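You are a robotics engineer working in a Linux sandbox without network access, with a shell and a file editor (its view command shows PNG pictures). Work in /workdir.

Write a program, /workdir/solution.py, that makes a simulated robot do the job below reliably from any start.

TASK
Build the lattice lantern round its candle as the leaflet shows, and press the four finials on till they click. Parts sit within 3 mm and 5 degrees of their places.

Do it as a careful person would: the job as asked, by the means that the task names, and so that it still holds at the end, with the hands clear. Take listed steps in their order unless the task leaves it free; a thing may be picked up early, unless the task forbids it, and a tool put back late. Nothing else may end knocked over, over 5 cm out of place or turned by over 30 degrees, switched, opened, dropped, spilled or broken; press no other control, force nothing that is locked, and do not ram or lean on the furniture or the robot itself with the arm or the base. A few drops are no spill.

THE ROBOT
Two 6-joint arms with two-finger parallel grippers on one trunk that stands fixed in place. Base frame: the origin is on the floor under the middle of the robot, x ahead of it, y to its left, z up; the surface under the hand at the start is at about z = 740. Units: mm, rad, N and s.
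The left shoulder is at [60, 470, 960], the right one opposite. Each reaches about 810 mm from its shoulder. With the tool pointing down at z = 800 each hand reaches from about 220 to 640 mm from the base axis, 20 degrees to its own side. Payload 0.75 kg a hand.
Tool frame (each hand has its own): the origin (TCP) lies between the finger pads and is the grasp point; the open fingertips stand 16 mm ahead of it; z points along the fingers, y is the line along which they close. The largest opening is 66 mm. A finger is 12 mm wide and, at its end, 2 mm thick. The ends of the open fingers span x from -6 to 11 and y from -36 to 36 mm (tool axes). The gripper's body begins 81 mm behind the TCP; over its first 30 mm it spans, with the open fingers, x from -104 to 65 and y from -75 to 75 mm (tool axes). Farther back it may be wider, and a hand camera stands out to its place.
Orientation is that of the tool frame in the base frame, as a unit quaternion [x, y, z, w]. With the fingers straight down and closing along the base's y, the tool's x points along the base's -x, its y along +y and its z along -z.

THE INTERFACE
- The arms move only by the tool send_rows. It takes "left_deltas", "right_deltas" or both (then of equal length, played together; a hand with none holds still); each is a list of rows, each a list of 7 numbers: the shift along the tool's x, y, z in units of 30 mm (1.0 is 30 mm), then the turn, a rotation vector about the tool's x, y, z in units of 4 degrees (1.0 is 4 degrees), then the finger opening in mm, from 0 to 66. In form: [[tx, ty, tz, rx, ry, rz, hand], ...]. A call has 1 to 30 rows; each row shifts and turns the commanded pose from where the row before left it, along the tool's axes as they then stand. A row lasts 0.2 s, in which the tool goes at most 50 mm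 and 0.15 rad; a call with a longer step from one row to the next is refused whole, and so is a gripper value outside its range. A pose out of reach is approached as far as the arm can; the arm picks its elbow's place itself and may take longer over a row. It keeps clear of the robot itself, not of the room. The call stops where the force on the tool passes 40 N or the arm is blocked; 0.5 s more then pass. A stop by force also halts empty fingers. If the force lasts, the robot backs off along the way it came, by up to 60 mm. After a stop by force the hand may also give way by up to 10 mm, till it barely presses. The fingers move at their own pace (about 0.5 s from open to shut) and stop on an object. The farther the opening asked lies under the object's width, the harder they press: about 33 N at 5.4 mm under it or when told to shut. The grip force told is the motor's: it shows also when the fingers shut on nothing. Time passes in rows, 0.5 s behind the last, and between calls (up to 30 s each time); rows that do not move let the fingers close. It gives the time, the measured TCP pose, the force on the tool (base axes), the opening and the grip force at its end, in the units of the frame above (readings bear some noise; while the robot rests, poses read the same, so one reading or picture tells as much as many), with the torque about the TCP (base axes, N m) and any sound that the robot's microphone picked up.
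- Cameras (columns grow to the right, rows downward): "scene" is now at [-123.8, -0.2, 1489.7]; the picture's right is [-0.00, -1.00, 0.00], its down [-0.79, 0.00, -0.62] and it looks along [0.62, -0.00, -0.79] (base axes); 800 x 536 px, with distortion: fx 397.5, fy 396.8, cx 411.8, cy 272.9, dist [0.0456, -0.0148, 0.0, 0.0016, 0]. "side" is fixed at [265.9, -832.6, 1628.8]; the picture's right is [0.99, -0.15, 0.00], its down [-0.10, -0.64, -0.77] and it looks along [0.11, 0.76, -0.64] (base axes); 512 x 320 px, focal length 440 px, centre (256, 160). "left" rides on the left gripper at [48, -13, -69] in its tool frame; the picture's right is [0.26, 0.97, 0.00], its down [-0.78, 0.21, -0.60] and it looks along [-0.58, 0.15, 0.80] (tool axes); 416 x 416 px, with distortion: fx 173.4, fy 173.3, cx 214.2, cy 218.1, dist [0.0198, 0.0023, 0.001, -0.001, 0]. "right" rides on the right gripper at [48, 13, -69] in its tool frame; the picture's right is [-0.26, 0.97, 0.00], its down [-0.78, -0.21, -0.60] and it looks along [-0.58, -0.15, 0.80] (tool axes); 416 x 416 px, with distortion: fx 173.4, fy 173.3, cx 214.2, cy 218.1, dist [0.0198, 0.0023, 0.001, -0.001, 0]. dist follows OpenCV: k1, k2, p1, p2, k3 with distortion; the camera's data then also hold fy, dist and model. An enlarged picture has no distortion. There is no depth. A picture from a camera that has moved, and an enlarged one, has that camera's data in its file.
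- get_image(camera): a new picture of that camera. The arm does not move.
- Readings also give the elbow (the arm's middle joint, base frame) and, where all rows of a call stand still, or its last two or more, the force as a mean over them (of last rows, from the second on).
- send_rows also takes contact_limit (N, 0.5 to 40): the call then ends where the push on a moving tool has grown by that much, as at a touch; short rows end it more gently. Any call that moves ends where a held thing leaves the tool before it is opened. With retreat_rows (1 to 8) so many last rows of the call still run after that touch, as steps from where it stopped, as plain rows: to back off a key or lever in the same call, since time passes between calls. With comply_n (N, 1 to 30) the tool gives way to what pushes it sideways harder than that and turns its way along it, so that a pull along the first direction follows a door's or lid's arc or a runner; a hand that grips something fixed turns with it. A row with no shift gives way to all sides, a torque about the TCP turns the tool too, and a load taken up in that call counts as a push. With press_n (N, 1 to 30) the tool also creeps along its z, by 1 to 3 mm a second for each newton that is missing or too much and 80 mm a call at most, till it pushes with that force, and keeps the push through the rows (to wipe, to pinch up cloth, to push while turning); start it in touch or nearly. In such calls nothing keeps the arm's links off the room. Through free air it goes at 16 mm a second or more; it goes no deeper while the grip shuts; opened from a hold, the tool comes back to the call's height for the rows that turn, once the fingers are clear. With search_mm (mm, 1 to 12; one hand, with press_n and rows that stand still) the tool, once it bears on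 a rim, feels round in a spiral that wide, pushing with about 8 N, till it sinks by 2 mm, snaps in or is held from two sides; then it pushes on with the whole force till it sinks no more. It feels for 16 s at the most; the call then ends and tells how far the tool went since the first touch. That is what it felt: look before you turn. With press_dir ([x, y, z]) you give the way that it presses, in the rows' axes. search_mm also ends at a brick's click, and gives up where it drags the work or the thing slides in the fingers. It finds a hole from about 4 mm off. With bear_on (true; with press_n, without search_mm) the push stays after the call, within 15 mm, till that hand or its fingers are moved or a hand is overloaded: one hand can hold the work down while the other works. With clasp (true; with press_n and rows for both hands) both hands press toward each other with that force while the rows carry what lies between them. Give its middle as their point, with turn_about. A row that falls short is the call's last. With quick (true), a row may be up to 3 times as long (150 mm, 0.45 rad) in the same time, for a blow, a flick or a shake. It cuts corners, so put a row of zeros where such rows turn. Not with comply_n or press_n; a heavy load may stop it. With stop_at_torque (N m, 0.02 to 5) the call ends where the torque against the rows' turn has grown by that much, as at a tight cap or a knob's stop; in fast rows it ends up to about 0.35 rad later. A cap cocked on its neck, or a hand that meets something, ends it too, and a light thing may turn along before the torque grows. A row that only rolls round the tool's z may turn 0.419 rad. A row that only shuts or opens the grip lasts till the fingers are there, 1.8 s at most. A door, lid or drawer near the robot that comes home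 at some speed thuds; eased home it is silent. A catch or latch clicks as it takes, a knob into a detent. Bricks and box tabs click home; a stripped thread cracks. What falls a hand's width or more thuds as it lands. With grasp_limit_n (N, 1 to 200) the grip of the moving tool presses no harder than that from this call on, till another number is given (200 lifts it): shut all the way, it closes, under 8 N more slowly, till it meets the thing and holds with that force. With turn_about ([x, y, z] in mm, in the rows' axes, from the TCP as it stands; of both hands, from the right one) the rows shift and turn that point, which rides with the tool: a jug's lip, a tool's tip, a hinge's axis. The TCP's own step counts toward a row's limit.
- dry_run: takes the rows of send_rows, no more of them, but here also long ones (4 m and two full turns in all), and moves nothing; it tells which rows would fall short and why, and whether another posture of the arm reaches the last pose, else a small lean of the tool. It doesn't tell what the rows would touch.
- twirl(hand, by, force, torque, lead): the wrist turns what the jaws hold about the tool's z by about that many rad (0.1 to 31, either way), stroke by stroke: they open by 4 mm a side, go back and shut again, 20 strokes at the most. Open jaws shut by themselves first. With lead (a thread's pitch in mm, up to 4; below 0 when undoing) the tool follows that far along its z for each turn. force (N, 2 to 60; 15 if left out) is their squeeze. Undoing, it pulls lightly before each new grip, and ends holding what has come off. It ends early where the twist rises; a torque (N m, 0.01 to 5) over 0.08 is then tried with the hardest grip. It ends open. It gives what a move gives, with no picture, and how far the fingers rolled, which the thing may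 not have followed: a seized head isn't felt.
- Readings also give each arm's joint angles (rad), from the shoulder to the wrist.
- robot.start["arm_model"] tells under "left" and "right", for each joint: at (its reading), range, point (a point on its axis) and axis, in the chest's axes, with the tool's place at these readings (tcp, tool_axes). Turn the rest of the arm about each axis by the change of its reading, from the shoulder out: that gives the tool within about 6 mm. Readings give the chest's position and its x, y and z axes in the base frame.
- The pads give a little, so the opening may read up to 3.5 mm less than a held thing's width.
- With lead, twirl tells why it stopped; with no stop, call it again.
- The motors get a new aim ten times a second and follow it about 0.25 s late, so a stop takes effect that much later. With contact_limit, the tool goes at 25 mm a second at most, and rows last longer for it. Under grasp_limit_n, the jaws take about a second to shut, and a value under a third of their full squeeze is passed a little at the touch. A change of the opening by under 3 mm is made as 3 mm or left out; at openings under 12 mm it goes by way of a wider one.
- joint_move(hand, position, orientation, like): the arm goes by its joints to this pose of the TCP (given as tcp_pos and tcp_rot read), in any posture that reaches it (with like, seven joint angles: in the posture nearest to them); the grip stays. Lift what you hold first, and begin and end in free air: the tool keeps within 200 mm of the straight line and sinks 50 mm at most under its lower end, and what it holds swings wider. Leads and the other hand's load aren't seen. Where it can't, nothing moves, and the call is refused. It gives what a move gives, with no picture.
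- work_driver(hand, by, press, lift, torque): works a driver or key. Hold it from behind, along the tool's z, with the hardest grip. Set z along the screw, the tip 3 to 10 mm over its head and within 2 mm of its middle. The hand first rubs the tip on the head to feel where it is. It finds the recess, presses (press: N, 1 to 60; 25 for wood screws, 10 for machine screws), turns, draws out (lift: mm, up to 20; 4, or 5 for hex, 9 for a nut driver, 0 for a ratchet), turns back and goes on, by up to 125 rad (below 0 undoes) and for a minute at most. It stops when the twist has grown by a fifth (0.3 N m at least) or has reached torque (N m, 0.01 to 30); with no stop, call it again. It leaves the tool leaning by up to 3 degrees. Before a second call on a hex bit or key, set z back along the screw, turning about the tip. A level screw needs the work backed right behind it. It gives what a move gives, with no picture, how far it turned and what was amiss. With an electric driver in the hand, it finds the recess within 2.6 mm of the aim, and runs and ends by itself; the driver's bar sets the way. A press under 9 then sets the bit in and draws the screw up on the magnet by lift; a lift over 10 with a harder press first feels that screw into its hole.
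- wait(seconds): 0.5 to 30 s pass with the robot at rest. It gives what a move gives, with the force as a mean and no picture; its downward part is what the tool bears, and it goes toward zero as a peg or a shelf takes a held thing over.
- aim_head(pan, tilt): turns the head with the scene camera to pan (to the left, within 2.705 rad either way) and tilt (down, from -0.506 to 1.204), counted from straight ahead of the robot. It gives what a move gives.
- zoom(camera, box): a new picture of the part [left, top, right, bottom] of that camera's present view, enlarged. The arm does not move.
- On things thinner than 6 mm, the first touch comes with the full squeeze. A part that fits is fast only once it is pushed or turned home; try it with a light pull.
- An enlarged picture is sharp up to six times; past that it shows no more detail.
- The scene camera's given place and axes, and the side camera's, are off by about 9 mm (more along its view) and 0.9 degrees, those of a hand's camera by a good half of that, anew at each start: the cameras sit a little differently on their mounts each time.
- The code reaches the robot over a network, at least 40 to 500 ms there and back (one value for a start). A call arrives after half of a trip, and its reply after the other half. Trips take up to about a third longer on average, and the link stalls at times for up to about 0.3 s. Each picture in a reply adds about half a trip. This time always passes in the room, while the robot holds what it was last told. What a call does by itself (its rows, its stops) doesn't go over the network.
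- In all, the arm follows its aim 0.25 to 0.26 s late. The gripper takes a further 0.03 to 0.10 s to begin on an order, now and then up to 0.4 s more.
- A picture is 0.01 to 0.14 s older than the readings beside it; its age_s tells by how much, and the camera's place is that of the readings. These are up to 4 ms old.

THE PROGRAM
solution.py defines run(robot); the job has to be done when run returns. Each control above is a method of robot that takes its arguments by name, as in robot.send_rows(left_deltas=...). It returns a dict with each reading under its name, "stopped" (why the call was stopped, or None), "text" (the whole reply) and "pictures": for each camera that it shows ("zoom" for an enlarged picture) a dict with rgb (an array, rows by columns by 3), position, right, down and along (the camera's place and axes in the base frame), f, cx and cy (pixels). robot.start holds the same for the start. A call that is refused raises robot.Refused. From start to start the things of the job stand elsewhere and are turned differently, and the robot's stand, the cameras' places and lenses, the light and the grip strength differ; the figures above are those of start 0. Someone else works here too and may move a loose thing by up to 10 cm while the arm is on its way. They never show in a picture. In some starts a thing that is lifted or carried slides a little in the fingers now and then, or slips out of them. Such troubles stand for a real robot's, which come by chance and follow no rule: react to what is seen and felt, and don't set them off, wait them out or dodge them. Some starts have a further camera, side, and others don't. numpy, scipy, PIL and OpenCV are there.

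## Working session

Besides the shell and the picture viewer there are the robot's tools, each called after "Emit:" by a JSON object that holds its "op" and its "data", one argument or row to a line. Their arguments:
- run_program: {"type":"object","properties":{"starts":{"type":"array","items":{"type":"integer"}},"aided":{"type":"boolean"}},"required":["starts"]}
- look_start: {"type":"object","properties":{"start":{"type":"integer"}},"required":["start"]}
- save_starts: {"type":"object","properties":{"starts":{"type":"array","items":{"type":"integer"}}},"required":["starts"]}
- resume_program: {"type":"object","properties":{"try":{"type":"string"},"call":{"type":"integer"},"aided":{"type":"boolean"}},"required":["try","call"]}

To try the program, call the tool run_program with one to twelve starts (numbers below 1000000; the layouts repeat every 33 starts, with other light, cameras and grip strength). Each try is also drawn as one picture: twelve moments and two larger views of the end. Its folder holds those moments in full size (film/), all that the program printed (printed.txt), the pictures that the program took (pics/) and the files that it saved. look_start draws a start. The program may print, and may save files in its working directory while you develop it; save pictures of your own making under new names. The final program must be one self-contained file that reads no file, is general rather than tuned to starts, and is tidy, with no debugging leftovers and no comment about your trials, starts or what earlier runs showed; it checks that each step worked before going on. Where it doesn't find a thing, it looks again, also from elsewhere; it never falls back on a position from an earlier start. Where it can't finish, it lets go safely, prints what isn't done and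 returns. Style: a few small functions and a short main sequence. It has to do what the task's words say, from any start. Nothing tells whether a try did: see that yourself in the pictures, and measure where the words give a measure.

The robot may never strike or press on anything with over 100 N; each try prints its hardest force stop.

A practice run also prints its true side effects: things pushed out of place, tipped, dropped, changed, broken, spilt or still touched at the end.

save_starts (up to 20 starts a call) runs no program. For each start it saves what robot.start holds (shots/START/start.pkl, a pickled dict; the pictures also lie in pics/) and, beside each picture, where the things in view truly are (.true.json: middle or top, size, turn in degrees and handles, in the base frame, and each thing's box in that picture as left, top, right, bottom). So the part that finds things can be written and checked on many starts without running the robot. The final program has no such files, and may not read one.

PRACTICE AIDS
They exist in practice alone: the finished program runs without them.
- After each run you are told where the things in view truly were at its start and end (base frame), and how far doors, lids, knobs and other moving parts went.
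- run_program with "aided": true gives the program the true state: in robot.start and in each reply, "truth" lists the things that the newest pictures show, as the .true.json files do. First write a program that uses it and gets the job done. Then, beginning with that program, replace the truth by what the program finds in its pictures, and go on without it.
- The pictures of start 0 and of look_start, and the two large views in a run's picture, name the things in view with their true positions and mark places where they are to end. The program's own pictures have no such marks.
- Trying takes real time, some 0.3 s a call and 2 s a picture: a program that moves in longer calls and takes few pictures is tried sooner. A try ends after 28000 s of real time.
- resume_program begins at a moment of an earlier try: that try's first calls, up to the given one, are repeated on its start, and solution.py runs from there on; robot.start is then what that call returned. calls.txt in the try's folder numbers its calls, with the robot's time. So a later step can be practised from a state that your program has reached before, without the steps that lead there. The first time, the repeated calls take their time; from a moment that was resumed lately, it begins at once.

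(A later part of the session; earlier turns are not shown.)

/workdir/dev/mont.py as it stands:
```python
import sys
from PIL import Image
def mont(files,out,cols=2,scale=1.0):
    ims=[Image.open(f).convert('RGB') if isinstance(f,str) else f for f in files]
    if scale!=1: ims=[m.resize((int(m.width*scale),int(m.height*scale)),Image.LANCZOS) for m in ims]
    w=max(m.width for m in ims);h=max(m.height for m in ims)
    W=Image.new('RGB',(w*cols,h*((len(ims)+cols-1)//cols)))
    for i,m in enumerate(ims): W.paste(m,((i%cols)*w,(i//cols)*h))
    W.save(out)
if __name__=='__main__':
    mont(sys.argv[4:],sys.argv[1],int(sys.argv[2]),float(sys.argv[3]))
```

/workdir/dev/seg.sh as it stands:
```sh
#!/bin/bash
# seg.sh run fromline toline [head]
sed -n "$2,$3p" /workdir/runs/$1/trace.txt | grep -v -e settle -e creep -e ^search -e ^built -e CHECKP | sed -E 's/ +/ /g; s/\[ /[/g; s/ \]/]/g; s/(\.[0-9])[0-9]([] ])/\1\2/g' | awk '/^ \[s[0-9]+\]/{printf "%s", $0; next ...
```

```bash
cd /workdir; dev/seg.sh 025_start99 287 345; echo ...; dev/seg.sh 025_start99 500 545 | tail -8;  dev/seg.sh 025_start99 609 700
```

```text
plan post 0.0 0 0 0.0 left 10.0
sight post 0.4 [0.0 0.2 1.0 0.0 -0.0 0.5] [s044]
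grasp 18.9 [-0.4 0.4 0.1 -0.0 -0.3 0.1]
watch 80 [-122.8 -101.1 88.3] [1.3 0.9 1.1 -1.1 0.7 0.0] ws0.5 wp0.5 hs0.6 hp0.4 [s045] [s046] slips [-0.4 0.1 -0.1 -0.1 -0. -0.1] [-1.2 -0.1 -0.5 -0.1 -0. 0.1] [-1.6 -0.2 1.1 -0.2 0. -0.3]
 over [-0.3 0.4 17.0 0.0 0.0 -0.]   
 down 8 [0.2 0.5 10.8 0.1 0.0 [-0.6, 0.1, 6.1]
 down 0 [2.9 -1.9 10.4 -0.4 -0.5 [0.8, 0.3, 15.7] ws0.5 wp0.5 hs0.6 hp0.4 [s047] [s048] slips [0.5 -0.8 0.1 -0. -0. 0.2] [-1.5 -0.1 -0.3 0.2 0.2 0.] [-1.6 -0.5 1.3 -0.2 -0. -0.2]
 FORCE [5.1, -3.3, -0.9]
 over [0.6 0.6 17.8 0.1 -0.1 0.0]   
 down 8 [-1.4 0.1 10. -0.0 0.2 [-1.7, 2.1, 5.0]
 down 0 [0.8 -1.3 10.0 -0.3 -0.1 [-0.5, 1.1, 14.4] ws0.5 wp0.5 hs0.6 hp0.4 [s049] [s050] slips [1.3 -1.8 0.3 0. -0.1 0.7] [-1.5 -0.1 -0.2 0.2 1.1 0.1] [-1.8 -0.2 1.6 -0.1 -0. -0.2]
 over [-0.0 0.5 18.3 0. 0.0 -0.0]   

...
 down 8 [-0.8 0.1 11.4 -0.2 -0.0 [-0.4, 2.0, 7.5]
 down 0 [1.8 -0.9 11.1 -0.4 -0.4 [-1.5, 2.6, 15.1] ws0.5 wp0.5 hs0.6 hp0.4 [s075] [s076] slips [2.7 -1.2 0.2 -0.1 -0.2 1.2] [-1.3 -0.1 -3.2 0.7 11.2 -0.2] [-2.1 -0.4 1.4 -0.2 -0.1 -0.1]
 over [0.3 -0.0 18.3 0.0 0.0 0.0]   
 down 8 [0.0 -0.3 11.1 -0.1 -0.0 [3.6, 0.8, 10.5]
 down 0 [0.9 -1.1 10.6 -0.5 -0.1 [1.4, 2.0, 16.1]
TROUBLE the post does not go in 18.9
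watch 30 [-160.5 -136.7 79.1] [1.2 1.0 0.7 -1.0 0.6 0.6]


plan post 1.9 0 1 0.0 left 20.0
sight post 0.6 [0.3 0.0 0.1 0.0 -0. 0.0] [s089]
grasp 18.9 [-0.9 -0.3 -0.6 0.1 -0.2 -0.0]
watch 61 [-22.6 -158.2 163.4] [1.1 0.3 1.8 0.4 0.2 -2.6] ws0.6 wp0.5 hs0.6 hp0.7 [s090] [s091] slips [0.3 0.5 0.2 0. -0.1 -0.1] [-0.8 0.1 0.4 -0.4 -0.2 -0.] [-2. 0.7 2.6 0. 0.4 0.2]
 FORCE [-0.3, 0.3, 13.6]
 FORCE [0.1, 2.3, 14.0]
TROUBLE the left hand is held back 18.9
 FORCE [-4.5, -1.5, 6.8] hs0.2 hp0.6 [s092] slips [0. 0. 0. 0. 0. 0.] [-0.3 -0.2 0.2 0.3 3.6 -0.4] [0. 0. 0. 0. 0. 0.]
PRINT Moving the post: the left hand is held back.
refit True post 0.6 [0.0 0.0 0.0 -0.0 0.0 -0.1] [s093]
refit True post 0.1 [3.0 -7.3 0.1 0.7 0.3 1.2] [s094]
plan post 1.8 0 0 1.8 left 60.0
sight post 0.5 [-0.1 0.1 -0.0 0.0 0.2 -0.2] [s095]
grasp 19.2 [0.3 0.6 -0.8 0.2 -0.3 -0.2]
watch 74 [-124.7 -100.5 84.6] [1.3 0.9 1.1 -1.1 0.7 0.0] ws0.6 wp0.6 hs0.3 hp0.6 [s096] [s097] slips [1. 0.4 -0.4 0. 0. 0.1] [0.5 0.1 0.1 -0.1 0.2 0.1] [-0.4 0.1 0.9 -0. -0. -0.]
 over [0.1 0.3 17.7 0.1 0.0 0.1]   
 down 8 [0.2 0.5 9.2 0.0 0.1 [-0.1, -0.4, 1.4]
 down 0 [0.2 0.2 1.0 0.0 0.0 [1.5, 0.4, 1.6]
 pressed 4 [0.3 -0.2 1. -0.2 -0.3 [1.7, -1.1, 6.2] ws0.5 wp0.6 hs0.6 hp0.5 [s098] [s099] slips [0.3 -0.3 -0.2 0.1 -0.1 0.3] [0.5 0.1 -0.3 -0.2 0.3 0.] [-1.2 -0.9 1.2 0. -0.2 0.1]
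 seen [0.0 -0.0 0.4 -0.1 -0.3 -0.1]   
refit True post 0.6 [-0.0 -0.0 0.0 -0.0 0.0 -0.0] [s100]
refit True post 0.6 [-0.0 -0.0 -0.2 0.0 0.1 0.] [s101]
 FORCE [-4.7, -4.0, -0.1]
```

```bash
cd /workdir; a=runs/025_start99; python dev/mont.py pics/a.png 4 0.8 $a/s045_look.jpg $a/s046_look.jpg $a/s090_look.jpg $a/s091_look.jpg; python dev/mont.py pics/b.png 4 0.42 $a/s043_refit.jpg $a/s080_refit.jpg $a/s094_refit.jpg $a/s100_refit.jpg; python - <<E
from PIL import Image
a=Image.open('pics/a.png');b=Image.open('pics/b.png');c=Image.new('RGB',(max(a.width,b.width),a.height+b.height));c.paste(a,(0,0));c.paste(b,(0,a.height));c.save('pics/a.png')
E
dev/seg.sh 025_start99 543 608 | cut -c1-150
```

```text
watch 30 [-160.5 -136.7 79.1] [1.2 1.0 0.7 -1.0 0.6 0.6] ws0.6 wp0.4 hs0.4 hp0.5 [s077] [s078] slips [-0.3 0.5 -1.5 0.2 0.1 0.1] [-2.2 -0.1 -4.2 0.3 1
 FORCE [-3.1, 1.7, 12.3]
 FORCE [-3.1, 0.3, 18.0]
PRINT Moving the post: the post does not go in.
refit True post 0.7 [-1.8 -0.5 0. -0. 0.0 1.0] [s079]
refit True post 0.2 [3.2 -1.2 0.4 0.6 0.4 -3.2] [s080]
refit True grille 0.8 [-6.3 1.6 -0.6 0.0 -0.1 8.6] [s081]
plan post 2.0 0 2 0.1 left 20.0
sight post 0.5 [0.2 -0.3 0. 0.1 -0.1 0.3] [s082]
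grasp 18.9 [-0.6 -0.4 -0.9 0.0 -0.2 0.0]
watch 80 [-2.8 -125.3 147.8] [0.7 0.4 2.0 1.4 0.5 1.1] ws0.7 wp0.7 hs0.6 hp0.5 [s083] [s084] slips [0.4 -0.2 0.5 -0.1 -0.1 0.1] [0.2 -0. 1. 0.2 -0.8 -
 over [0.3 0.3 17.4 -0.0 -0.0 0.0]   
 down 8 [0.2 0.5 8.4 0.1 -0.0 [-0.1, 1.1, 1.0]
 down 0 [0.2 0.1 0.7 0. -0.0 [-1.3, 0.2, 3.6]
 pressed 4 [0.6 0.2 0.6 0.0 -0.1 [1.0, -1.1, 7.7] ws0.7 wp0.7 hs0.6 hp0.6 [s085] [s086] slips [0.4 -0.1 0.7 -0.1 -0.1 0.1] [0.1 -0. 0.5 0.2 -0.7 -0.1]
 seen [-0.1 0.5 0.8 0.0 0.0 0.3]   
refit True post 0.7 [-0.0 -0.0 0.0 0.0 0.0 0.0] [s087]
refit True post 0.7 [0.1 0.3 0. -0.0 -0.1 -0.1] [s088]
```

View /workdir/pics/a.png

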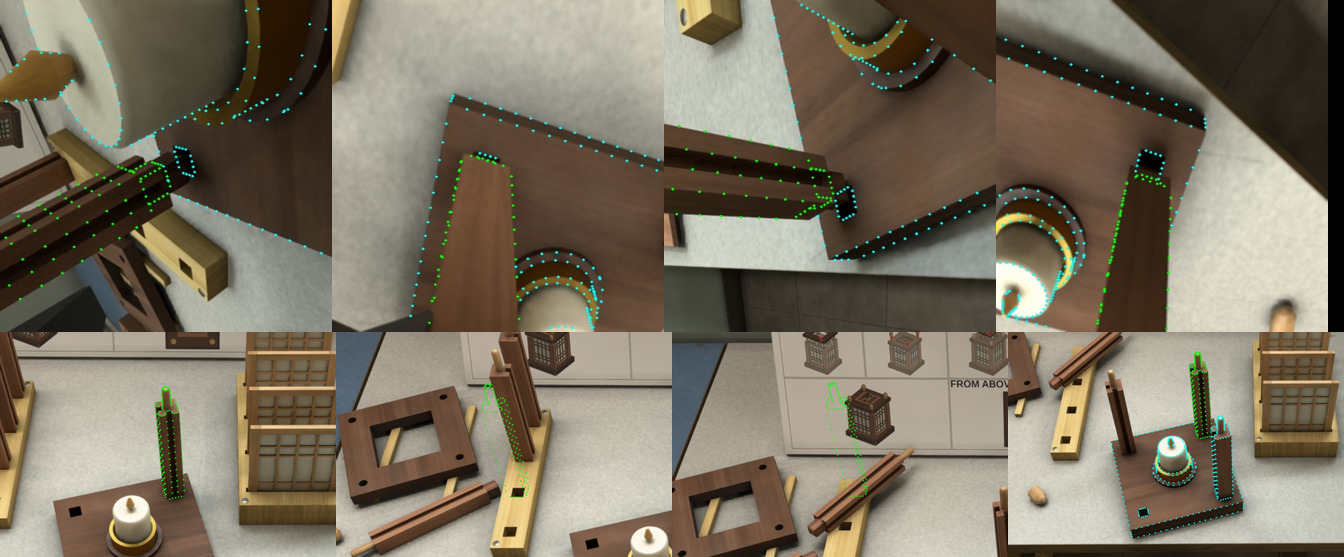

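```bash
cd /workdir; dev/seg.sh 025_start102 474 590 | cut -c1-190; for s in 111 128; do grep -n -e "^plan pane" -e "^plan cro" -e TROUBLE runs/025_start$s/trace.txt | head -10 | cut -c1-70; done
```

```text
plan post 0.6 0 0 0.6 left 40.0
 FORCE [-4.1, 5.0, -0.7]
sight post 0.6 [0.5 0.8 -0.2 0.2 -0.0 -0.0] [s061]
 FORCE [-4.7, 4.1, 1.2]
grasp 19.0 [0.0 0.4 -0.5 -0.0 0.2 -0.1]
watch 75 [-160.3 -131.7 161.8] [1.2 0.3 1.9 -1.1 0.4 0.1] ws0.3 wp0.6 hs0.5 hp0.6 [s062] [s063] slips [1.2 1.6 1.2 0.1 -0.1 0.2] [-0.4 0.1 0.1 -0.2 -1. 0.2] [0.8 -0.6 0. 0.1 0.1 -0.]
 FORCE [-3.6, 2.8, 7.0]
 FORCE [-0.6, 0.7, 11.2]
TROUBLE the left hand is held back 19.0
watch 22 [-70.9 -165.6 65.5] [0.6 0.9 1. 1.0 0.5 -1.5] ws0.7 wp0.4 hs0.0 hp0.8 [s064] [s065] slips [-1.3 1.5 1.2 0. 0.1 0.3] [3.4 0.2 4.2 -0.1 -0.2 0.2] [-1.3 0. 1.8 -0.1 -0.3 -0.]
 FORCE [3.3, -4.4, 2.8]
 FORCE [-0.6, -2.4, 5.6]
 over [0.5 -0.3 19.7 -0.0 -0.1 -0.1]   
 down 8 [7.5 -0.8 19.1 -0.1 -1.5 [0.8, 0.2, 9.9] ws0.8 wp0.7 hs0.0 hp0.9 [s066] [s067] slips [-2.6 2.4 1.8 -0. 0.2 0.3] [5.3 0.3 5.8 -0. 3.6 0.2] [-1.7 0.2 2.8 -0.1 -0.3 -0.]
 over [-0.0 0.0 16.7 -0.0 0.0 -0.0]   
 down 8 [4.6 -1.1 16.1 0.0 -1.0 [1.2, -0.7, 8.9] ws0.8 wp0.6 hs0.0 hp0.8 [s068] [s069] slips [-3.1 1.6 1.8 0. 0.2 0.4] [5.6 0.3 5.4 -0.2 8. 0.4] [-2. -0.3 2.8 -0. -0.4 -0.1]
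 FORCE [4.0, -4.5, 0.2]
 over [-0.2 0.1 16.3 0.1 -0.0 -0.2]   
 down 8 [4.5 -0.8 16.0 -0.3 -1.0 [-1.9, 2.4, 9.0] ws0.8 wp0.7 hs0.0 hp0.8 [s070] [s071] slips [-3.2 2.8 2. -0. 0.2 0.3] [5.1 0.3 4.7 -0.4 12.4 0.6] [-1.8 0.6 3.1 -0.1 -0.3 -0.1]
 FORCE [-5.3, 3.4, 1.6]
 over [-0.1 0.2 16.7 0.0 0.0 0.2]   
 down 8 [-0.3 0.2 4.5 -0.0 0.1 [1.5, -1.3, 1.5]
 down 0 [0.3 -0.5 1.9 0.0 -0.1 [-0.6, -1.1, 4.1]
 pressed 4 [0.9 -1.0 1.8 0.0 -0.3 [-1.4, 1.9, 8.8]
 pressed 9 [0.8 -1.5 1.8 -0.1 -0.3 [-0.9, 1.1, 11.9] ws0.8 wp0.7 hs0.0 hp0.8 [s072] [s073] slips [-0.2 1.4 0. 0. 0.2 0.3] [7.3 0.4 7.1 -0.4 13.2 0.7] [-0.2 0.2 0.3 -0.1 -0.3 -0.]
 seen [0.5 1.9 0.5 -0.0 0.6 -0.]   
PRINT Moving the post: the left hand is held back.
refit True post 0.6 [0.1 -0.0 -0.0 -0.0 0.0 -0.0] [s074]
refit True post 0.5 [0.4 0.6 0.2 0.1 -0.2 0.1] [s075]
refit False finial 0.5 [0.1 -0.0 0.0 -0. 0. -0.0]
refit False finial 0.4 [-0.0 0.2 -0.1 -0. -0. -0.]
plan post 1.5 0 0 1.5 left 60.0
sight post 0.8 [0.7 1.4 0.2 0.2 -0. -0.] [s076]
grasp 19.0 [-1.1 -0.4 0.1 -0.0 -0.1 -0.3]
watch 80 [21.0 -123.2 185.6] [0.7 0.8 0.7 0.3 1.3 -1.0]

502:plan pane 2.08 0 0 0.94 right 36.0
559:plan pane 1.13 0 1 0.02 right 16.0
615:plan pane 1.12 0 1 0.02 right 16.0
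668:plan pane 1.13 0 1 0.02 right 16.0
686:TROUBLE the pane and its place cannot be seen 3.8
701:plan pane 1.3 0 1 0.83 right 0.0
764:plan pane 0.46 0 0 0.46 right 32.0
841:plan crown 0.0 0 0 0.0 left 10.0
858:TROUBLE the crown and its place cannot be seen 33.3
872:plan crown 0.0 0 0 0.0 left 10.0
464:plan pane 0.02 0 1 0.0 right 12.0
471:TROUBLE stopped in row 23 (right hand): the held thing left the to
484:plan pane 0.01 1 0 0.0 right 8.0
689:TROUBLE the right hand is held back 3.7
743:plan pane 0.19 0 2 0.12 right 20.0
827:plan pane 0.07 0 0 0.0 right 8.0
949:TROUBLE the pane and its place cannot be seen 3.7
974:plan pane 51.12 0 2 0.12 right 20.0
1037:plan pane 51 0 0 inf left 0.0
```

```bash
cd /workdir; dev/seg.sh 025_start102 590 660 | cut -c1-170; echo; dev/seg.sh 025_start111 559 763 | cut -c1-175 | grep -v -e "^ down [0-9][0-9] " -e ^sight -e ^grasp
```

```text
 ws0.6 wp0.7 hs0.6 hp0.6 [s077] [s078] slips [2. 1.2 1.7 0.2 -0. -0.2] [0.7 0.3 1. 0.1 0.4 0.2] [2. -0.4 0.8 0.2 -0.2 -0.4]
 over [0.3 0.5 18.0 0.0 -0.1 -0.2]   
 down 8 [1.0 -3.6 15.0 -0.6 -0.2 [-2.7, 2.0, 6.7] ws0.7 wp0.7 hs0.5 hp0.6 [s079] [s080] slips [1.7 0.9 1.8 0.3 -0.1 -0.4] [0.8 0.3 0.8 0. 0.8 0.3] [1.7 -1.1 0.7 0.2 -0.1 
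 over [0.5 -0.2 18.7 0.0 -0.0 0.0]   
 down 8 [0.1 -0.4 7.3 -0.0 -0.0 [-1.1, 0.0, 0.8]
 down 0 [-0.2 -0.8 1.0 -0.1 0.2 [-1.4, 0.9, 2.6]
 pressed 4 [0.5 -1.4 1.0 -0.2 0.0 [1.0, -1.0, 6.9] ws0.7 wp0.8 hs0.5 hp0.6 [s081] [s082] slips [1.6 1.1 1.9 0.3 -0. -0.5] [1. 0.2 0.9 0.2 0.8 0.2] [1.6 -1. 0.9 0.2 -0.1 -
 seen [0.0 0.3 0.3 -0.1 0.0 0.1]   
refit True post 0.6 [0.0 0.0 -0.0 -0.0 0.0 -0.0] [s083]
refit True post 0.6 [-0.0 -0.1 0.1 -0.0 -0.0 -0.2] [s084]
refit False finial 0.4 [0.1 -0.0 0.0 -0. 0. -0.0]
refit False finial 0.4 [-0.1 0.2 -0.1 -0. -0. -0.]
plan pane 2.1 0 1 1.6 right 44.0
sight pane 0.6 [0.2 -1.9 0.5 0.0 -0.0 0.1] [s085]
grasp 3.9 [0.2 0.5 0.3 -0.1 0.0 0.3]
 FORCE [-5.7, 3.2, -0.1]
watch 80 [76.8 122.7 86.] [0.4 0.9 0.7 1.0 1.7 0.1] ws0.6 wp0.6



plan pane 1.1 0 1 0.0 right 16.0
watch 80 [-153.5 -6.2 76.0] [1.7 0.4 1.7 -1.2 1.3 -2.3] ws0.5 wp0.5 hs0.6 hp0.4 [s081] [s082] slips [1.9 -1.2 -0.2 0.1 0. 0.2] [0.4 0.2 -0.9 -0.2 0.2 0.4] [0.9 -1. 0.1 0. -0.2
 FORCE [2.9, 6.0, 1.3]
 over [0.0 0.0 131.8 0.0 -0.0 0.0]   
 down 123 [-0.4 0.6 123.3 0.1 0.0 [2.3, 3.4, 1.3] ws0.5 wp0.6 hs0.6 hp0.5 [s083] [s084] slips [2.1 -1.2 -0.1 0.2 0.1 0.1] [1.1 0.6 -0.8 0.2 -0.1 0.4] [1.3 -0.7 0.1 0. -0.1 -0.
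 entered [-0.1 1.3 123.0 0.4 -0.3 0.1]   
 down 0 [0.4 -0.4 2.0 -0.2 -0.1 [-0.1, 0.5, 0.8]
 pressed 4 [0.4 -1.0 0.1 -0.0 0.1 [-0.4, -0.8, 4.9] ws0.5 wp0.6 hs0.5 hp0.4 [s085] [s086] slips [1.8 -0.9 -0.2 0.2 0.2 -0.] [1.4 0.5 -0.1 0. -0.2 0.6] [1. -0.3 0.1 -0.1 -0.1 -
 seen [0.0 -0.3 0.3 -0.0 0.1 -0.1]   
refit True post 0.6 [0.0 0.0 0.2 0.0 -0.0 -0.0] [s087]
refit True pane 0.6 [0.3 0.4 0.1 0.0 -0.4 -0.0] [s088]
refit False finial 0.5 [-0.0 0.3 -0.0 -0. -0. 0.]
plan pane 1.1 0 1 0.0 right 16.0
watch 80 [-89.5 86.4 150.2] [1.2 0.1 1.8 -0.7 0.5 -1.9] ws0.5 wp0.6 hs0.6 hp0.5 [s090] [s091] slips [0.4 0.4 0.1 -0. 0.1 0.1] [0.6 0.4 -0.3 -0.1 -0.1 0.7] [-0.4 0.1 0. 0.2 0.1
 over [0.1 -0.1 133.0 -0.2 -0.0 0.0]   
 down 123 [0.1 -0.1 122.8 0.0 -0.1 [3.2, 4.3, 1.1] ws0.5 wp0.5 hs0.5 hp0.5 [s092] [s093] slips [0.5 0.4 0.3 -0.1 0.1 -0.] [0.8 0.5 -0.2 -0.1 -0.1 0.8] [-0.7 0.1 -0.1 0.3 0.1 -
 entered [0.1 -0.1 122.5 -0.0 -0.2 -0.2]   
 down 0 [1.1 0.0 -0.5 -0.0 -0.0 [0.4, -0.5, 1.2]
 pressed 4 [1.4 0.2 -0.9 -0.0 -0.1 [0.1, -0.9, 5.0] ws0.4 wp0.5 hs0.5 hp0.4 [s094] [s095] slips [0.2 0.1 0.2 0.1 0.1 -0.] [1. 0.4 0.6 -0.3 0.3 0.6] [-0.7 0.3 -0.5 0.1 0.2 -0.2
 seen [0.1 -0.5 -1.4 -0.0 0.3 -0.3]   
refit True post 0.5 [0.1 0.1 0.0 -0.0 -0.0 -0.] [s096]
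refit True pane 0.6 [-0.4 -2.0 -7.6 0.0 -0.3 -0.2] [s097]
plan pane 1.1 0 1 0.0 right 16.0
watch 80 [88.2 148.2 54.5] [0.6 0.6 1.2 0.9 1.4 -2.2] ws0.2 wp0.5 hs0.2 hp0.5 [s099] [s100] slips [0. 0. 0. 0. 0. 0.] [-1. 0.2 -3. -0.4 2.6 0.7] [-1.8 -0.6 -3.6 -0.1 -0.1 -0.1
TROUBLE the pane and its place cannot be seen 3.8
 FORCE [-1.9, -6.0, 0.2] hs0.0 hp0.4 [s101] slips [0. 0. 0. 0. 0. 0.] [0. 0. 0. 0. 0. 0.] [0. 0. 0. 0. 0. 0.]
PRINT Moving the pane: the pane and its place cannot be seen.
refit True post 0.2 [-4.8 -1.8 -0.0 -0.0 -0.2 3.9] [s102]
refit True pane 0.4 [0.1 -0.5 -0.0 -0.1 0.1 -10.] [s103]
plan pane 1.3 0 1 0.8 right 0.0
 route -1.6 4.5 [-0.4 14.7]
watch 80 [-74.1 86.6 151.4] [1.2 0.1 1.8 -0.7 0.6 -1.9] ws0.4 wp0.5 hs0.5 hp0.5 [s105] [s106] slips [0.4 1.8 -0.8 0.3 0.1 0.] [0.3 0.5 -6.5 -0.5 -1.4 0.2] [-0.8 2. -1.3 0.4 -0
 FORCE [3.9, 5.4, 0.5]
```

```bash
cd /workdir; ls; wc -l src/*; cat src/10_geometry.py src/20_shapes.py src/22_parts.py
```

```text
__pycache__
dev
pics
runs
shots
solution.py
src
start0
   74 src/10_geometry.py
  100 src/20_shapes.py
   90 src/22_parts.py
  134 src/30_vision.py
  105 src/40_search.py
  239 src/45_bench.py
  195 src/50_arm.py
  143 src/60_room.py
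  194 src/65_plan.py
  260 src/70_handle.py
   75 src/90_main.py
   29 src/98_debug.py
 1638 total
"""Builds the lattice lantern. Lengths are in mm, angles in rad, poses are 4 x 4 matrices."""
import contextlib
import copy
import functools
import itertools

import cv2
import numpy as np
from scipy.optimize import linear_sum_assignment
from scipy.spatial import ConvexHull
from scipy.spatial.transform import Rotation

TABLE = 740.0
DEG = np.pi / 180
QUARTER = np.pi / 2


# ---------------------------------------------------------------- poses

def pose(place=(0, 0, 0), axes=np.eye(3)):
    m = np.eye(4)
    m[:3, :3], m[:3, 3] = axes, place
    return m


def shift(x=0.0, y=0.0, z=0.0):
    return pose((x, y, z))


def turn(axis, angle):
    """Turn about "x", "y" or "z"; an array of angles gives an array of poses."""
    i, j = {"x": (1, 2), "y": (2, 0), "z": (0, 1)}[axis]
    m = np.tile(np.eye(4), np.shape(angle) + (1, 1))
    m[..., i, i] = m[..., j, j] = np.cos(angle)
    m[..., j, i] = np.sin(angle)
    m[..., i, j] = -np.sin(angle)
    return m


inv = np.linalg.inv


def apply(m, points):
    return np.asarray(points) @ np.swapaxes(m[..., :3, :3], -1, -2) + (
        m[:3, 3] if m.ndim == 2 else m[..., None, :3, 3])


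def from_twist(twist):
    return pose(twist[:3], Rotation.from_rotvec(twist[3:]).as_matrix())


def to_twist(m):
    return np.r_[m[:3, 3], Rotation.from_matrix(m[:3, :3]).as_rotvec()]


def carried(a, b):
    """The matrix that turns a twist about pose a into the same move about pose b."""
    m = inv(b) @ a
    return np.block([[m[:3, :3], np.cross(m[:3, 3], m[:3, :3].T).T], [np.zeros((3, 3)), m[:3, :3]]])


def apart(a, b):
    """Distance and angle between two poses."""
    twist = to_twist(inv(a) @ b)
    return np.linalg.norm(twist[:3]), np.linalg.norm(twist[3:])


def heading(m):
    return np.arctan2(m[1, 0], m[0, 0])


def spread(*values):
    """Uncertainty of a pose from three values in mm and three in degrees."""
    return np.array(values) * [1, 1, 1, DEG, DEG, DEG]


# ---------------------------------------------------------------- shapes of the things

CORNERS = [(-1, -1), (1, -1), (1, 1), (-1, 1)]


class Shape:
    """Edges and coloured spots to be matched in pictures, and convex solids that hide and obstruct."""

    def __init__(self, name=""):
        self.name = name
        self.points, self.tangents = np.zeros((0, 3)), np.zeros((0, 3))
        self.profiles, self.solids, self.hulls, self.spots = [], [], [], []

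    def paint(self, colour, *points):
        self.spots += [(colour, point) for point in points]
        return self

    def unpainted(self):
        bare = copy.copy(self)
        bare.spots = []
        return bare

    def add(self, points, tangents):
        self.points = np.vstack([self.points, points])
        self.tangents = np.vstack([self.tangents, tangents])
        return self

    def line(self, a, b, step=6.0):
        way = np.subtract(b, a, dtype=float)
        length = np.linalg.norm(way)
        n = max(2, round(length / step))
        return self.add(a + np.outer(np.arange(1, n + 1) / (n + 1), way), np.tile(way / length, (n, 1)))

    def loop(self, corners, step=6.0):
        for a, b in zip(corners, corners[1:] + corners[:1]):
            self.line(a, b, step)
        return self

    def square(self, half, z, at=(0, 0), step=6.0):
        hx, hy = np.broadcast_to(half, 2)
        return self.loop([(at[0] + a * hx, at[1] + b * hy, z) for a, b in CORNERS], step)

    def arc(self, radius, z, angles, at=(0, 0)):
        c, s = np.cos(angles), np.sin(angles)
        return self.add(np.c_[at[0] + radius * c, at[1] + radius * s, z + 0 * c], np.c_[-s, c, 0 * c])

    def circle(self, radius, z, at=(0, 0), n=24):
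        return self.arc(radius, z, np.arange(n) * 2 * np.pi / n, at)

    def solid(self, corners):
        self.solids.append(np.unique(np.round(ConvexHull(corners).equations, 4), axis=0))
        self.hulls.append(np.array(corners, float))
        return self

    def block(self, half, z0, z1, at=(0, 0), step=None):
        """A box; with a step, its edges are matched too."""
        hx, hy = np.broadcast_to(half, 2)
        corners = [(at[0] + a * hx, at[1] + b * hy) for a, b in CORNERS]
        if step:
            self.square(half, z0, at, step).square(half, z1, at, step)
            for corner in corners:
                self.line((*corner, z0), (*corner, z1), step)
        return self.solid([(*corner, z) for corner in corners for z in (z0, z1)])

    def turned(self, *profile):
        """A convex body round the z axis, from (radius, z) pairs."""
        self.profiles.append(profile)
        around = np.arange(16) * np.pi / 8
        return self.solid([(r * np.cos(a), r * np.sin(a), z) for r, z in profile for a in around])

    def outline(self, eye):
        """Edge points and their directions, with the contours of round bodies as seen from the eye."""
        seen, bearing = Shape().add(self.points, self.tangents), np.arctan2(eye[1], eye[0])
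        for profile, side in itertools.product(self.profiles, (-1, 1)):
            before = None
            for (r0, z0), (r1, z1) in zip(profile, profile[1:]):
                cosine = (r0 + (r1 - r0) * (eye[2] - z0) / (z1 - z0)) / (np.hypot(*eye[:2]) + 1e-9)
                a = bearing + side * np.arccos(np.clip(cosine, -1, 1))
                if abs(cosine) < 0.98:
                    seen.line((r0 * np.cos(a), r0 * np.sin(a), z0), (r1 * np.cos(a), r1 * np.sin(a), z1), 2.5)
                if before is not None:
                    seen.arc(r0, z0, np.linspace(before, a, int(r0 * abs(a - before) / 2.5) + 2)[1:-1])
                before = a
        return seen.points, seen.tangents

    def hides(self, eye, points):
        hidden = np.zeros(len(points), bool)
        for planes in self.solids:
            rate = (points - eye) @ planes[:, :3].T
            meet = -(planes[:, :3] @ eye + planes[:, 3] + 0.15) / np.where(abs(rate) < 1e-9, 1e-9, rate)
            enter, leave = np.where(rate < 0, meet, 0).max(1), np.where(rate >= 0, meet, 1).min(1)
            hidden |= np.maximum(enter, 0) < np.minimum(leave, 1)
        return hidden

    def distance(self, points):
        """From the boxes round the solids to each point; below zero inside."""
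        gaps = [np.maximum(hull.min(0) - points, points - hull.max(0)) for hull in self.hulls]
        return np.min([np.linalg.norm(np.maximum(g, 0), axis=-1) + np.minimum(g.max(-1), 0) for g in gaps], 0)


def base_shape():
    shape = Shape("base").block(75, 0, 22, step=8).turned((29, 22), (29, 28)).circle(24.5, 28).circle(29, 28)
    for a, b in CORNERS:
        shape.square(6.2, 22, (54 * a, 54 * b), 3).paint("walnut", (30 * a, 55 * b, 22), (55 * a, 30 * b, 22))
    return shape.paint("walnut", (0, 0, 22))


def post_shape():
    """The origin is under the shaft; the grooves face +x and +y."""
    shape = Shape("post").block(10, 0, 130).block(5.9, -15, 0, step=3).square(10, 0, step=4)
    shape.turned((4, 130), (4, 153.4), (2.4, 155)).circle(2.4, 155, n=8)
    section = [(-10, -10), (10, -10), (10, -3), (5, -3), (5, 3), (10, 3),
               (10, 10), (3, 10), (3, 5), (-3, 5), (-3, 10), (-10, 10)]
    for corner in section:
        if 5 not in corner:
            shape.line((*corner, 0), (*corner, 130), 10)
    shape.loop([(*corner, 130) for corner in section], 4)
    return shape.paint("walnut", (0, 0, 115), (0, 0, 70), (0, 0, 25)).paint("maple", (0, 0, 147))


def pane_shape():
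    shape = Shape("pane").block((48.5, 2.5), 0, 129, step=8)
    for y in (-2.5, 2.5):
        shape.loop([(-38.8, y, 8.7), (38.8, y, 8.7), (38.8, y, 120.3), (-38.8, y, 120.3)], 10)
        for flank in (-1.25, 1.25):
            for x in (-19.5, 0, 19.5):
                shape.add([(x + flank, y, z) for z in (20, 58, 77, 112)], [(0, 0, 1)] * 4)
            for z in (30.7, 45.8, 89.8, 103.8):
                shape.add([(x, y, z + flank) for x in (-30, -10, 10, 30)], [(1, 0, 0)] * 4)
    return shape.paint("maple", (-30, 0, 125), (30, 0, 125), (-44, 0, 95), (44, 0, 95))


def crown_shape():
    shape = Shape("crown")
    for (a, b), z in itertools.product(CORNERS, (0, 14)):
        shape.circle(4.4, z, (54 * a, 54 * b), 10).line((70 * a, 70 * b, z / 2), (70 * a, 70 * b, 7 + z / 2))
        shape.paint("walnut", (54 * a, 30 * b, 14) if z else (30 * a, 54 * b, 14))
    for side, z in ((-53, 0), (53, 14)):
        shape.block((17, 70), 0, 14, (side, 0)).block((70, 17), 0, 14, (0, side))
        shape.square(70, z, step=8).square(36, z, step=8)
    return shape


def grille_shape():
    shape = Shape("grille").block(42, 6, 11, step=6).block(35.5, 0, 6)
    shape.turned((7, 11), (10, 24), (10, 32), (7, 35)).circle(7, 35, n=12)
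    for a, b in itertools.product((-21, 0, 21), repeat=2):
        if a or b:
            shape.square(7, 11, (a, b), 5).paint("cherry", (a * 5 / 3, b * 5 / 3, 11))
    return shape


def hand_shape(opening):
    shape = Shape("hand")
    for side in (-1, 1):
        shape.solid([(x, side * (opening / 2 + y), z) for z, xs, ys in
                     ((16, (-4, 6), (0, 2)), (-24, (-17, 18), (3, 18)), (-38, (-22, 23), (4, 21)),
                      (-54, (-16, 16), (5, 21))) for x in xs for y in ys])
    shape.block((22, 68), -82, -54).block(32, -135, -82).block(30, -230, -135)
    return shape.block((30, 22), -125, -82, (-76, 0))


BASE, POST, PANE, CROWN, GRILLE = base_shape(), post_shape(), pane_shape(), crown_shape(), grille_shape()
SOCKET = (Shape("socket").turned((24, 0), (24, 22)).circle(24, 0).circle(24, 22).circle(20.5, 22)
          .paint("brass", *[(22 * a, b, 11) for a in (-1, 1) for b in (-8, 0, 8)]))
CANDLE = (Shape("candle").turned((18.5, 0), (18.5, 48.5)).circle(18.5, 0, n=16).circle(17, 50, n=32)
          .turned((2, 50), (4.1, 57), (1, 68)).paint("flame", (0, 0, 57), (0, 0, 59), (0, 0, 61))
          .paint("wax", (0, 0, 20), (0, 12, 45), (0, -12, 45)))
FINIAL = (Shape("finial").turned((9, 0), (9, 17), (6, 21.5), (1, 25)).circle(9, 0, n=16).circle(4.5, 0, n=10)
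          .paint("maple", (0, 0, 11), (0, 0, 17), *[(3.5 * a, 3.5 * b, 9) for a, b in CORNERS]))
POST_RACK = (Shape("post rack").block((105.5, 17.3), 0, 20, (84, 0), 10)
             .paint("pine", (-17, 0, 20), (-21, 0, 10)))
PANE_RACK = (Shape("pane rack").block((102, 58.2), 0, 36, (81, 0), 10)
             .paint("pine", (-14, 0, 36), (-21, -40, 18), (-21, 40, 18)))
LEAFLET = Shape("leaflet").square((201, 157), 0, (0, 157), 12).block((206, 162), -100, 0, (0, 157))
RACKS = {POST: (POST_RACK, [shift(56 * k, 0, 20) @ turn("z", -QUARTER) for k in range(4)]),
         PANE: (PANE_RACK, [shift(54 * k, 0, 6) @ turn("z", -QUARTER) for k in range(4)])}

# Each part's places in the frame of the base.
ROUND = turn("z", np.arange(24) * 15 * DEG)
SQUARE = turn("z", np.arange(4) * QUARTER)
SEATS = {SOCKET: [shift(z=22)],
         CANDLE: [shift(z=26)],
         POST: list(SQUARE @ shift(-54, -54, 22)),
         PANE: list(SQUARE @ shift(0, -54, 22)),
         CROWN: [shift(z=152)],
         FINIAL: list(SQUARE @ shift(-54, -54, 166)),
         GRILLE: [shift(z=160)]}
```

```bash
cd /workdir; cat src/30_vision.py src/40_search.py
```

```text
# ---------------------------------------------------------------- matching shapes to pictures

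def in_sight(eye, points, placed):
    """Which of the points none of the placed things, a list of (shape, pose), hides from the eye."""
    clear = np.ones(len(points), bool)
    for shape, where in placed:
        if clear.any():
            back = inv(where)
            clear[clear] = ~shape.hides(apply(back, eye), apply(back, points[clear]))
    return clear


def edges_in_sight(eye, shape, where, cover, wanted=None):
    points, tangents = shape.outline(apply(inv(where), eye))
    points, tangents = apply(where, points), tangents @ where[:3, :3].T
    keep = wanted(points) if wanted else np.ones(len(points), bool)
    keep[keep] = in_sight(eye, points[keep], [(shape, where), *cover])
    return points[keep], tangents[keep]


class View:
    """An enlarged picture, and the pose of the camera that took it."""

    def __init__(self, picture):
        self.image = cv2.GaussianBlur(np.float32(picture["rgb"]), (0, 0), 0.8)
        self.focal, self.centre = picture["f"], np.array([picture["cx"], picture["cy"]], float)
        axes = np.array([picture["right"], picture["down"], picture["along"]]).T
        self.pose = pose(picture["position"], Rotation.from_matrix(axes).as_matrix())

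    def project(self, points):
        local = apply(inv(self.pose), points)
        return local[..., :2] / np.maximum(local[..., 2:], 1) * self.focal + self.centre

    def frames(self, points):
        pixels = self.project(points)
        inside = ((pixels > 4) & (pixels < np.array(self.image.shape[1::-1]) - 5)).all(1)
        return inside & (apply(inv(self.pose), points)[:, 2] > 8)

    def edges(self, shape, where, cover):
        """The edge points of a shape that show in the picture, and their directions."""
        return edges_in_sight(self.pose[:3, 3], shape, where, cover, self.frames)

    def across(self, points, tangents, reach):
        """Contrast along the normal of each edge point, and how its pixel moves that way per mm."""
        pixels = self.project(points)
        along = self.project(points + 0.01 * tangents) - pixels
        along /= np.linalg.norm(along, axis=1, keepdims=True) + 1e-12
        normal = along[:, ::-1] * [1, -1]
        rate = np.stack([((self.project(points + 0.01 * e) - pixels) * normal).sum(1) * 100
                         for e in np.eye(3)], 1)
        line = pixels[:, None] + np.arange(-reach - 1, reach + 2)[:, None] * normal[:, None]
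        colour = np.mean([cv2.remap(self.image, np.float32(line + k * along[:, None]), None, cv2.INTER_LINEAR,
                                    borderMode=cv2.BORDER_REPLICATE) for k in (-2, 0, 2)], 0)
        change = np.linalg.norm(colour[:, 2:] - colour[:, :-2], axis=2) / 2
        return change / (cv2.blur(colour.mean(2), (9, 1))[:, 1:-1] + 40), rate


def coarse_step(contrast, rates, sigma):
    """The twist within about two sigma that lays most edge points on edges, by annealed sampling."""
    rng = np.random.default_rng(0)
    reach, contrast = contrast.shape[1] // 2, contrast / (contrast + 0.12)
    tried = np.vstack([np.zeros(6), rng.normal(size=(3000, 6)) * sigma])
    blur = 0.24 * np.median(np.linalg.norm(rates * sigma, axis=1))
    while True:
        width = max(blur, 0.7)
        ridge = (cv2.GaussianBlur(contrast, (0, 1), width, sigmaY=0.01)
                 - 0.7 * cv2.GaussianBlur(contrast, (0, 1), 3 * width, sigmaY=0.01))
        columns = np.clip(np.rint(tried @ rates.T).astype(int) + reach, 0, 2 * reach)
        score = ridge[np.arange(len(ridge)), columns].mean(1) * (1 - 0.015 * ((tried / sigma) ** 2).sum(1))
        best = tried[np.argsort(-score)[:60]]
        if blur <= 0.7:
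            return best[0]
        scatter = inv(rates.T @ rates * 4 / len(rates) / width ** 2 + np.diag(4 / sigma ** 2))
        tried = np.vstack([best, np.repeat(best, 14, 0) + rng.normal(size=(840, 6)) @ np.linalg.cholesky(scatter).T])
        blur *= 0.62


def nearest_edges(contrast, width):
    """For each edge point: the offset of the likeliest edge in pixels, and a weight for it."""
    reach, inner = contrast.shape[1] // 2, contrast[:, 1:-1]
    merit = ((inner >= contrast[:, :-2]) & (inner > contrast[:, 2:])) * inner / (inner + 0.12)
    merit = merit * np.exp(-0.5 * (np.arange(1 - reach, reach) / (width + 1)) ** 2)
    column = merit.argmax(1) + 1
    a, b, c = (contrast[np.arange(len(contrast)), column + k] for k in (-1, 0, 1))
    offset = column - reach + np.clip(0.5 * (a - c) / np.minimum(a - 2 * b + c, -1e-9), -0.5, 0.5)
    return offset, (merit.max(1) > 0) * b ** 2 / (b ** 2 + 0.04 ** 2) / (1 + (offset / width) ** 2) ** 2


def match(views, body, pivot, sigma, cover=()):
    """Moves a rigid body, a list of (shape, pose), onto the edges in the views.

    Sigma is its uncertainty about the pivot. Returns the move, the share of its edges that were
    found, and the information that the views give about a twist of the moved pivot."""
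    def measure(twist, reach):
        frame = pivot @ from_twist(twist)
        placed = [(shape, frame @ inv(pivot) @ where) for shape, where in body]
        contrasts, rates = [np.zeros((0, 2 * reach + 1), np.float32)], [np.zeros((0, 6))]
        for view, (i, part) in itertools.product(views, enumerate(placed)):
            points, tangents = view.edges(*part, [*placed[:i], *placed[i + 1:], *cover])
            if len(points):
                contrast, rate = view.across(points, tangents, reach)
                rate = rate @ pivot[:3, :3]
                contrasts.append(contrast)
                rates.append(np.c_[rate, np.cross((points - frame[:3, 3]) @ pivot[:3, :3], rate)])
        return np.vstack(contrasts), np.vstack(rates)

    twist, reach = np.zeros(6), 2
    for stage, size in enumerate((0, 1, 1 / 3, 3, 2, 1.5, 1.2, 1.2)):
        contrast, rates = measure(twist, reach)
        if len(rates) < 8:
            return np.eye(4), 0.0, np.zeros((6, 6))
        if stage == 0:
            expected = len(rates)
            reach = int(np.clip(2.5 * np.percentile(np.linalg.norm(rates * sigma, axis=1), 90), 7, 90))
        elif stage < 3:
            twist = twist + coarse_step(contrast, rates, sigma * size)
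            reach = max(reach // 3, 7) if stage == 1 else 7
        else:
            offset, weight = nearest_edges(contrast, size)
            information = rates.T @ (rates * weight[:, None]) / 4
            twist = twist + np.linalg.solve(information + np.diag(sigma ** -2),
                                            rates.T @ (weight * offset) / 4 - twist / sigma ** 2)
    return pivot @ from_twist(twist) @ inv(pivot), weight.sum() / max(len(weight), expected), information


SLIGHT = spread(1.2, 1.2, 1.2, 0.5, 1, 0.5)


def refine(view, body, pivot, sigma, cover):
    """Matches a body to a view: by a small move, unless one of up to about two sigma fits clearly better."""
    near, far = (match([view], body, pivot, doubt, cover) for doubt in (np.minimum(sigma, SLIGHT), sigma + SLIGHT / 3))
    return far if far[1] > near[1] + 0.04 else near


# ---------------------------------------------------------------- searching the table

# Middle and width of each colour's redness, yellowness and lightness, against the table top.
COLOURS = {"walnut": ((0.185, 0.13, -0.95), (0.06, 0.08, 0.55)),
           "cherry": ((0.22, 0.15, -0.25), (0.05, 0.06, 0.30)),
           "maple": ((0.16, 0.23, -0.40), (0.055, 0.075, 0.60)),
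           "pine": ((0.135, 0.32, -0.50), (0.05, 0.07, 0.75)),
           "brass": ((0.14, 0.62, -0.60), (0.13, 0.42, 0.95)),
           "flame": ((0.20, 0.38, -0.50), (0.08, 0.15, 0.40)),
           "wax": ((0.02, 0.05, -0.05), (0.06, 0.10, 0.55)),
           "table": ((-0.01, 0.0, -0.10), (0.06, 0.07, 0.60))}
CELL = 3.0
GRID = np.stack(np.meshgrid(np.arange(220, 790, CELL), np.arange(-540, 570, CELL), [0.0], indexing="ij"), -1)[:, :, 0]


def sample(view, image, points):
    pixels = np.float32(view.project(points).reshape(-1, 2))
    values = [cv2.remap(image, chunk[None], None, cv2.INTER_LINEAR)[0]
              for chunk in np.array_split(pixels, len(pixels) // 30000 + 1)]
    return np.concatenate(values).reshape(np.shape(points)[:-1] + image.shape[2:])


def silhouettes(view, placed, grown=0.0):
    mask = np.zeros(view.image.shape[:2], np.uint8)
    for shape, where in placed:
        for hull in shape.hulls:
            cv2.fillConvexPoly(mask, cv2.convexHull(np.int32(np.rint(view.project(apply(where, hull))))), 1)
    return cv2.distanceTransform(1 - mask, cv2.DIST_L2, 3) <= grown


def table_white(view):
    seen = sample(view, view.image, GRID.reshape(-1, 3) + [0, 0, TABLE])
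    grey = seen[np.ptp(seen, axis=1) < 0.2 * seen.max(1)]
    return np.median(grey[grey[:, 1] > 0.6 * np.percentile(grey[:, 1], 90)], 0)


def colour_map(view, colour):
    """How well each pixel fits a colour."""
    red, green, blue = np.log((view.image + 8) / (table_white(view) + 8)).transpose(2, 0, 1)
    mean, width = np.float32(COLOURS[colour])
    shade = 1 - 0.6 * np.minimum(green, 0)
    misfit = np.square((np.dstack([(red - green) / shade, (green - blue) / shade, green]) - mean) / width)
    return np.float32(np.exp(-0.5 * np.square(misfit).sum(2)))


def edge_maps(view):
    """How strong an edge lies near each pixel, for eight directions of its course."""
    dx, dy = (cv2.Sobel(view.image, -1, k, 1 - k) / 8 for k in (1, 0))
    xx, xy, yy = (dx * dx).sum(2), (dx * dy).sum(2), (dy * dy).sum(2)
    light = cv2.blur(view.image.mean(2), (7, 7)) + 40
    maps = []
    for angle in np.arange(8) * np.pi / 8:
        c, s = float(np.cos(angle)), float(np.sin(angle))
        along = np.maximum(c * c * xx + 2 * c * s * xy + s * s * yy, 0)
        strength = np.maximum(np.sqrt(abs(xx + yy - along)) - np.sqrt(along), 0) / light
        maps.append(cv2.blur(cv2.dilate(strength / (strength + 0.05), np.ones((3, 3))), (3, 3)))
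    return maps


def likeness(view, body, known):
    """How well the colours of a body show at its spots, and not round about it."""
    spots = [(colour, apply(where, spot)) for shape, where in body for colour, spot in shape.spots]
    if not spots:
        return 1.0
    maps = {colour: colour_map(view, colour) for colour in dict(spots)}
    free = ~silhouettes(view, known, 1)
    scale = view.focal / np.linalg.norm(spots[0][1] - view.pose[:3, 3])
    around = silhouettes(view, body, 9 * scale) & ~silhouettes(view, body, 3 * scale) & free
    inside = np.mean([sample(view, maps[colour], spot) for colour, spot in spots])
    return inside * (1 - maps[spots[0][0]][around].sum() / (around.sum() + 1))


def likely_places(view, body, rests, known, cells):
    """Where on the table a body may be, likeliest first; for each place its likeliest resting poses."""
    explained = silhouettes(view, known, 1)
    colours = {colour: np.where(explained, np.float32(0.3), colour_map(view, colour))
               for colour in {colour for shape, _ in body for colour, _ in shape.spots}}
    edges = [np.where(explained, np.float32(0.3), strength) for strength in edge_maps(view)]
    scores = np.zeros((len(rests), len(cells)))
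    for rest, score in zip(rests, scores):
        spots = [(colours[name], apply(rest @ where, spot)) for shape, where in body for name, spot in shape.spots]
        left, missing = np.arange(len(cells)), np.zeros(len(cells))
        for fits, spot in spots:
            if len(left):
                missing[left] += (1 - sample(view, fits, cells[left] + spot)) / len(spots)
                left = left[missing[left] < 0.48]
        if len(left):
            middle = cells[left[missing[left].argmin()]]
            placed = [(shape, shift(*middle) @ rest @ where) for shape, where in body]
            points, tangents = map(np.vstack, zip(*[edges_in_sight(view.pose[:3, 3], *part, placed)
                                                    for part in placed]))
            course = view.project(points + tangents) - view.project(points)
            bins = np.rint(np.arctan2(course[:, 1], course[:, 0]) * 8 / np.pi).astype(int) % 8
            picked = np.unique(np.linspace(0, len(points) - 1, 70).astype(int))
            score[left] = (1 - missing[left]) * np.mean(
                [sample(view, edges[bins[i]], cells[left] + points[i] - middle) for i in picked], 0)
    best = scores.max(0)
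    while best.max() > 0.18:
        distance = np.linalg.norm(cells - cells[best.argmax()], axis=1)
        near = np.flatnonzero(distance < 8)
        yield [shift(*cells[near[scores[k, near].argmax()]]) @ rests[k]
               for k in np.argsort(-scores[:, near].max(1))[:6] if scores[k, near].max() > 0]
        best[distance < 17] = 0
```

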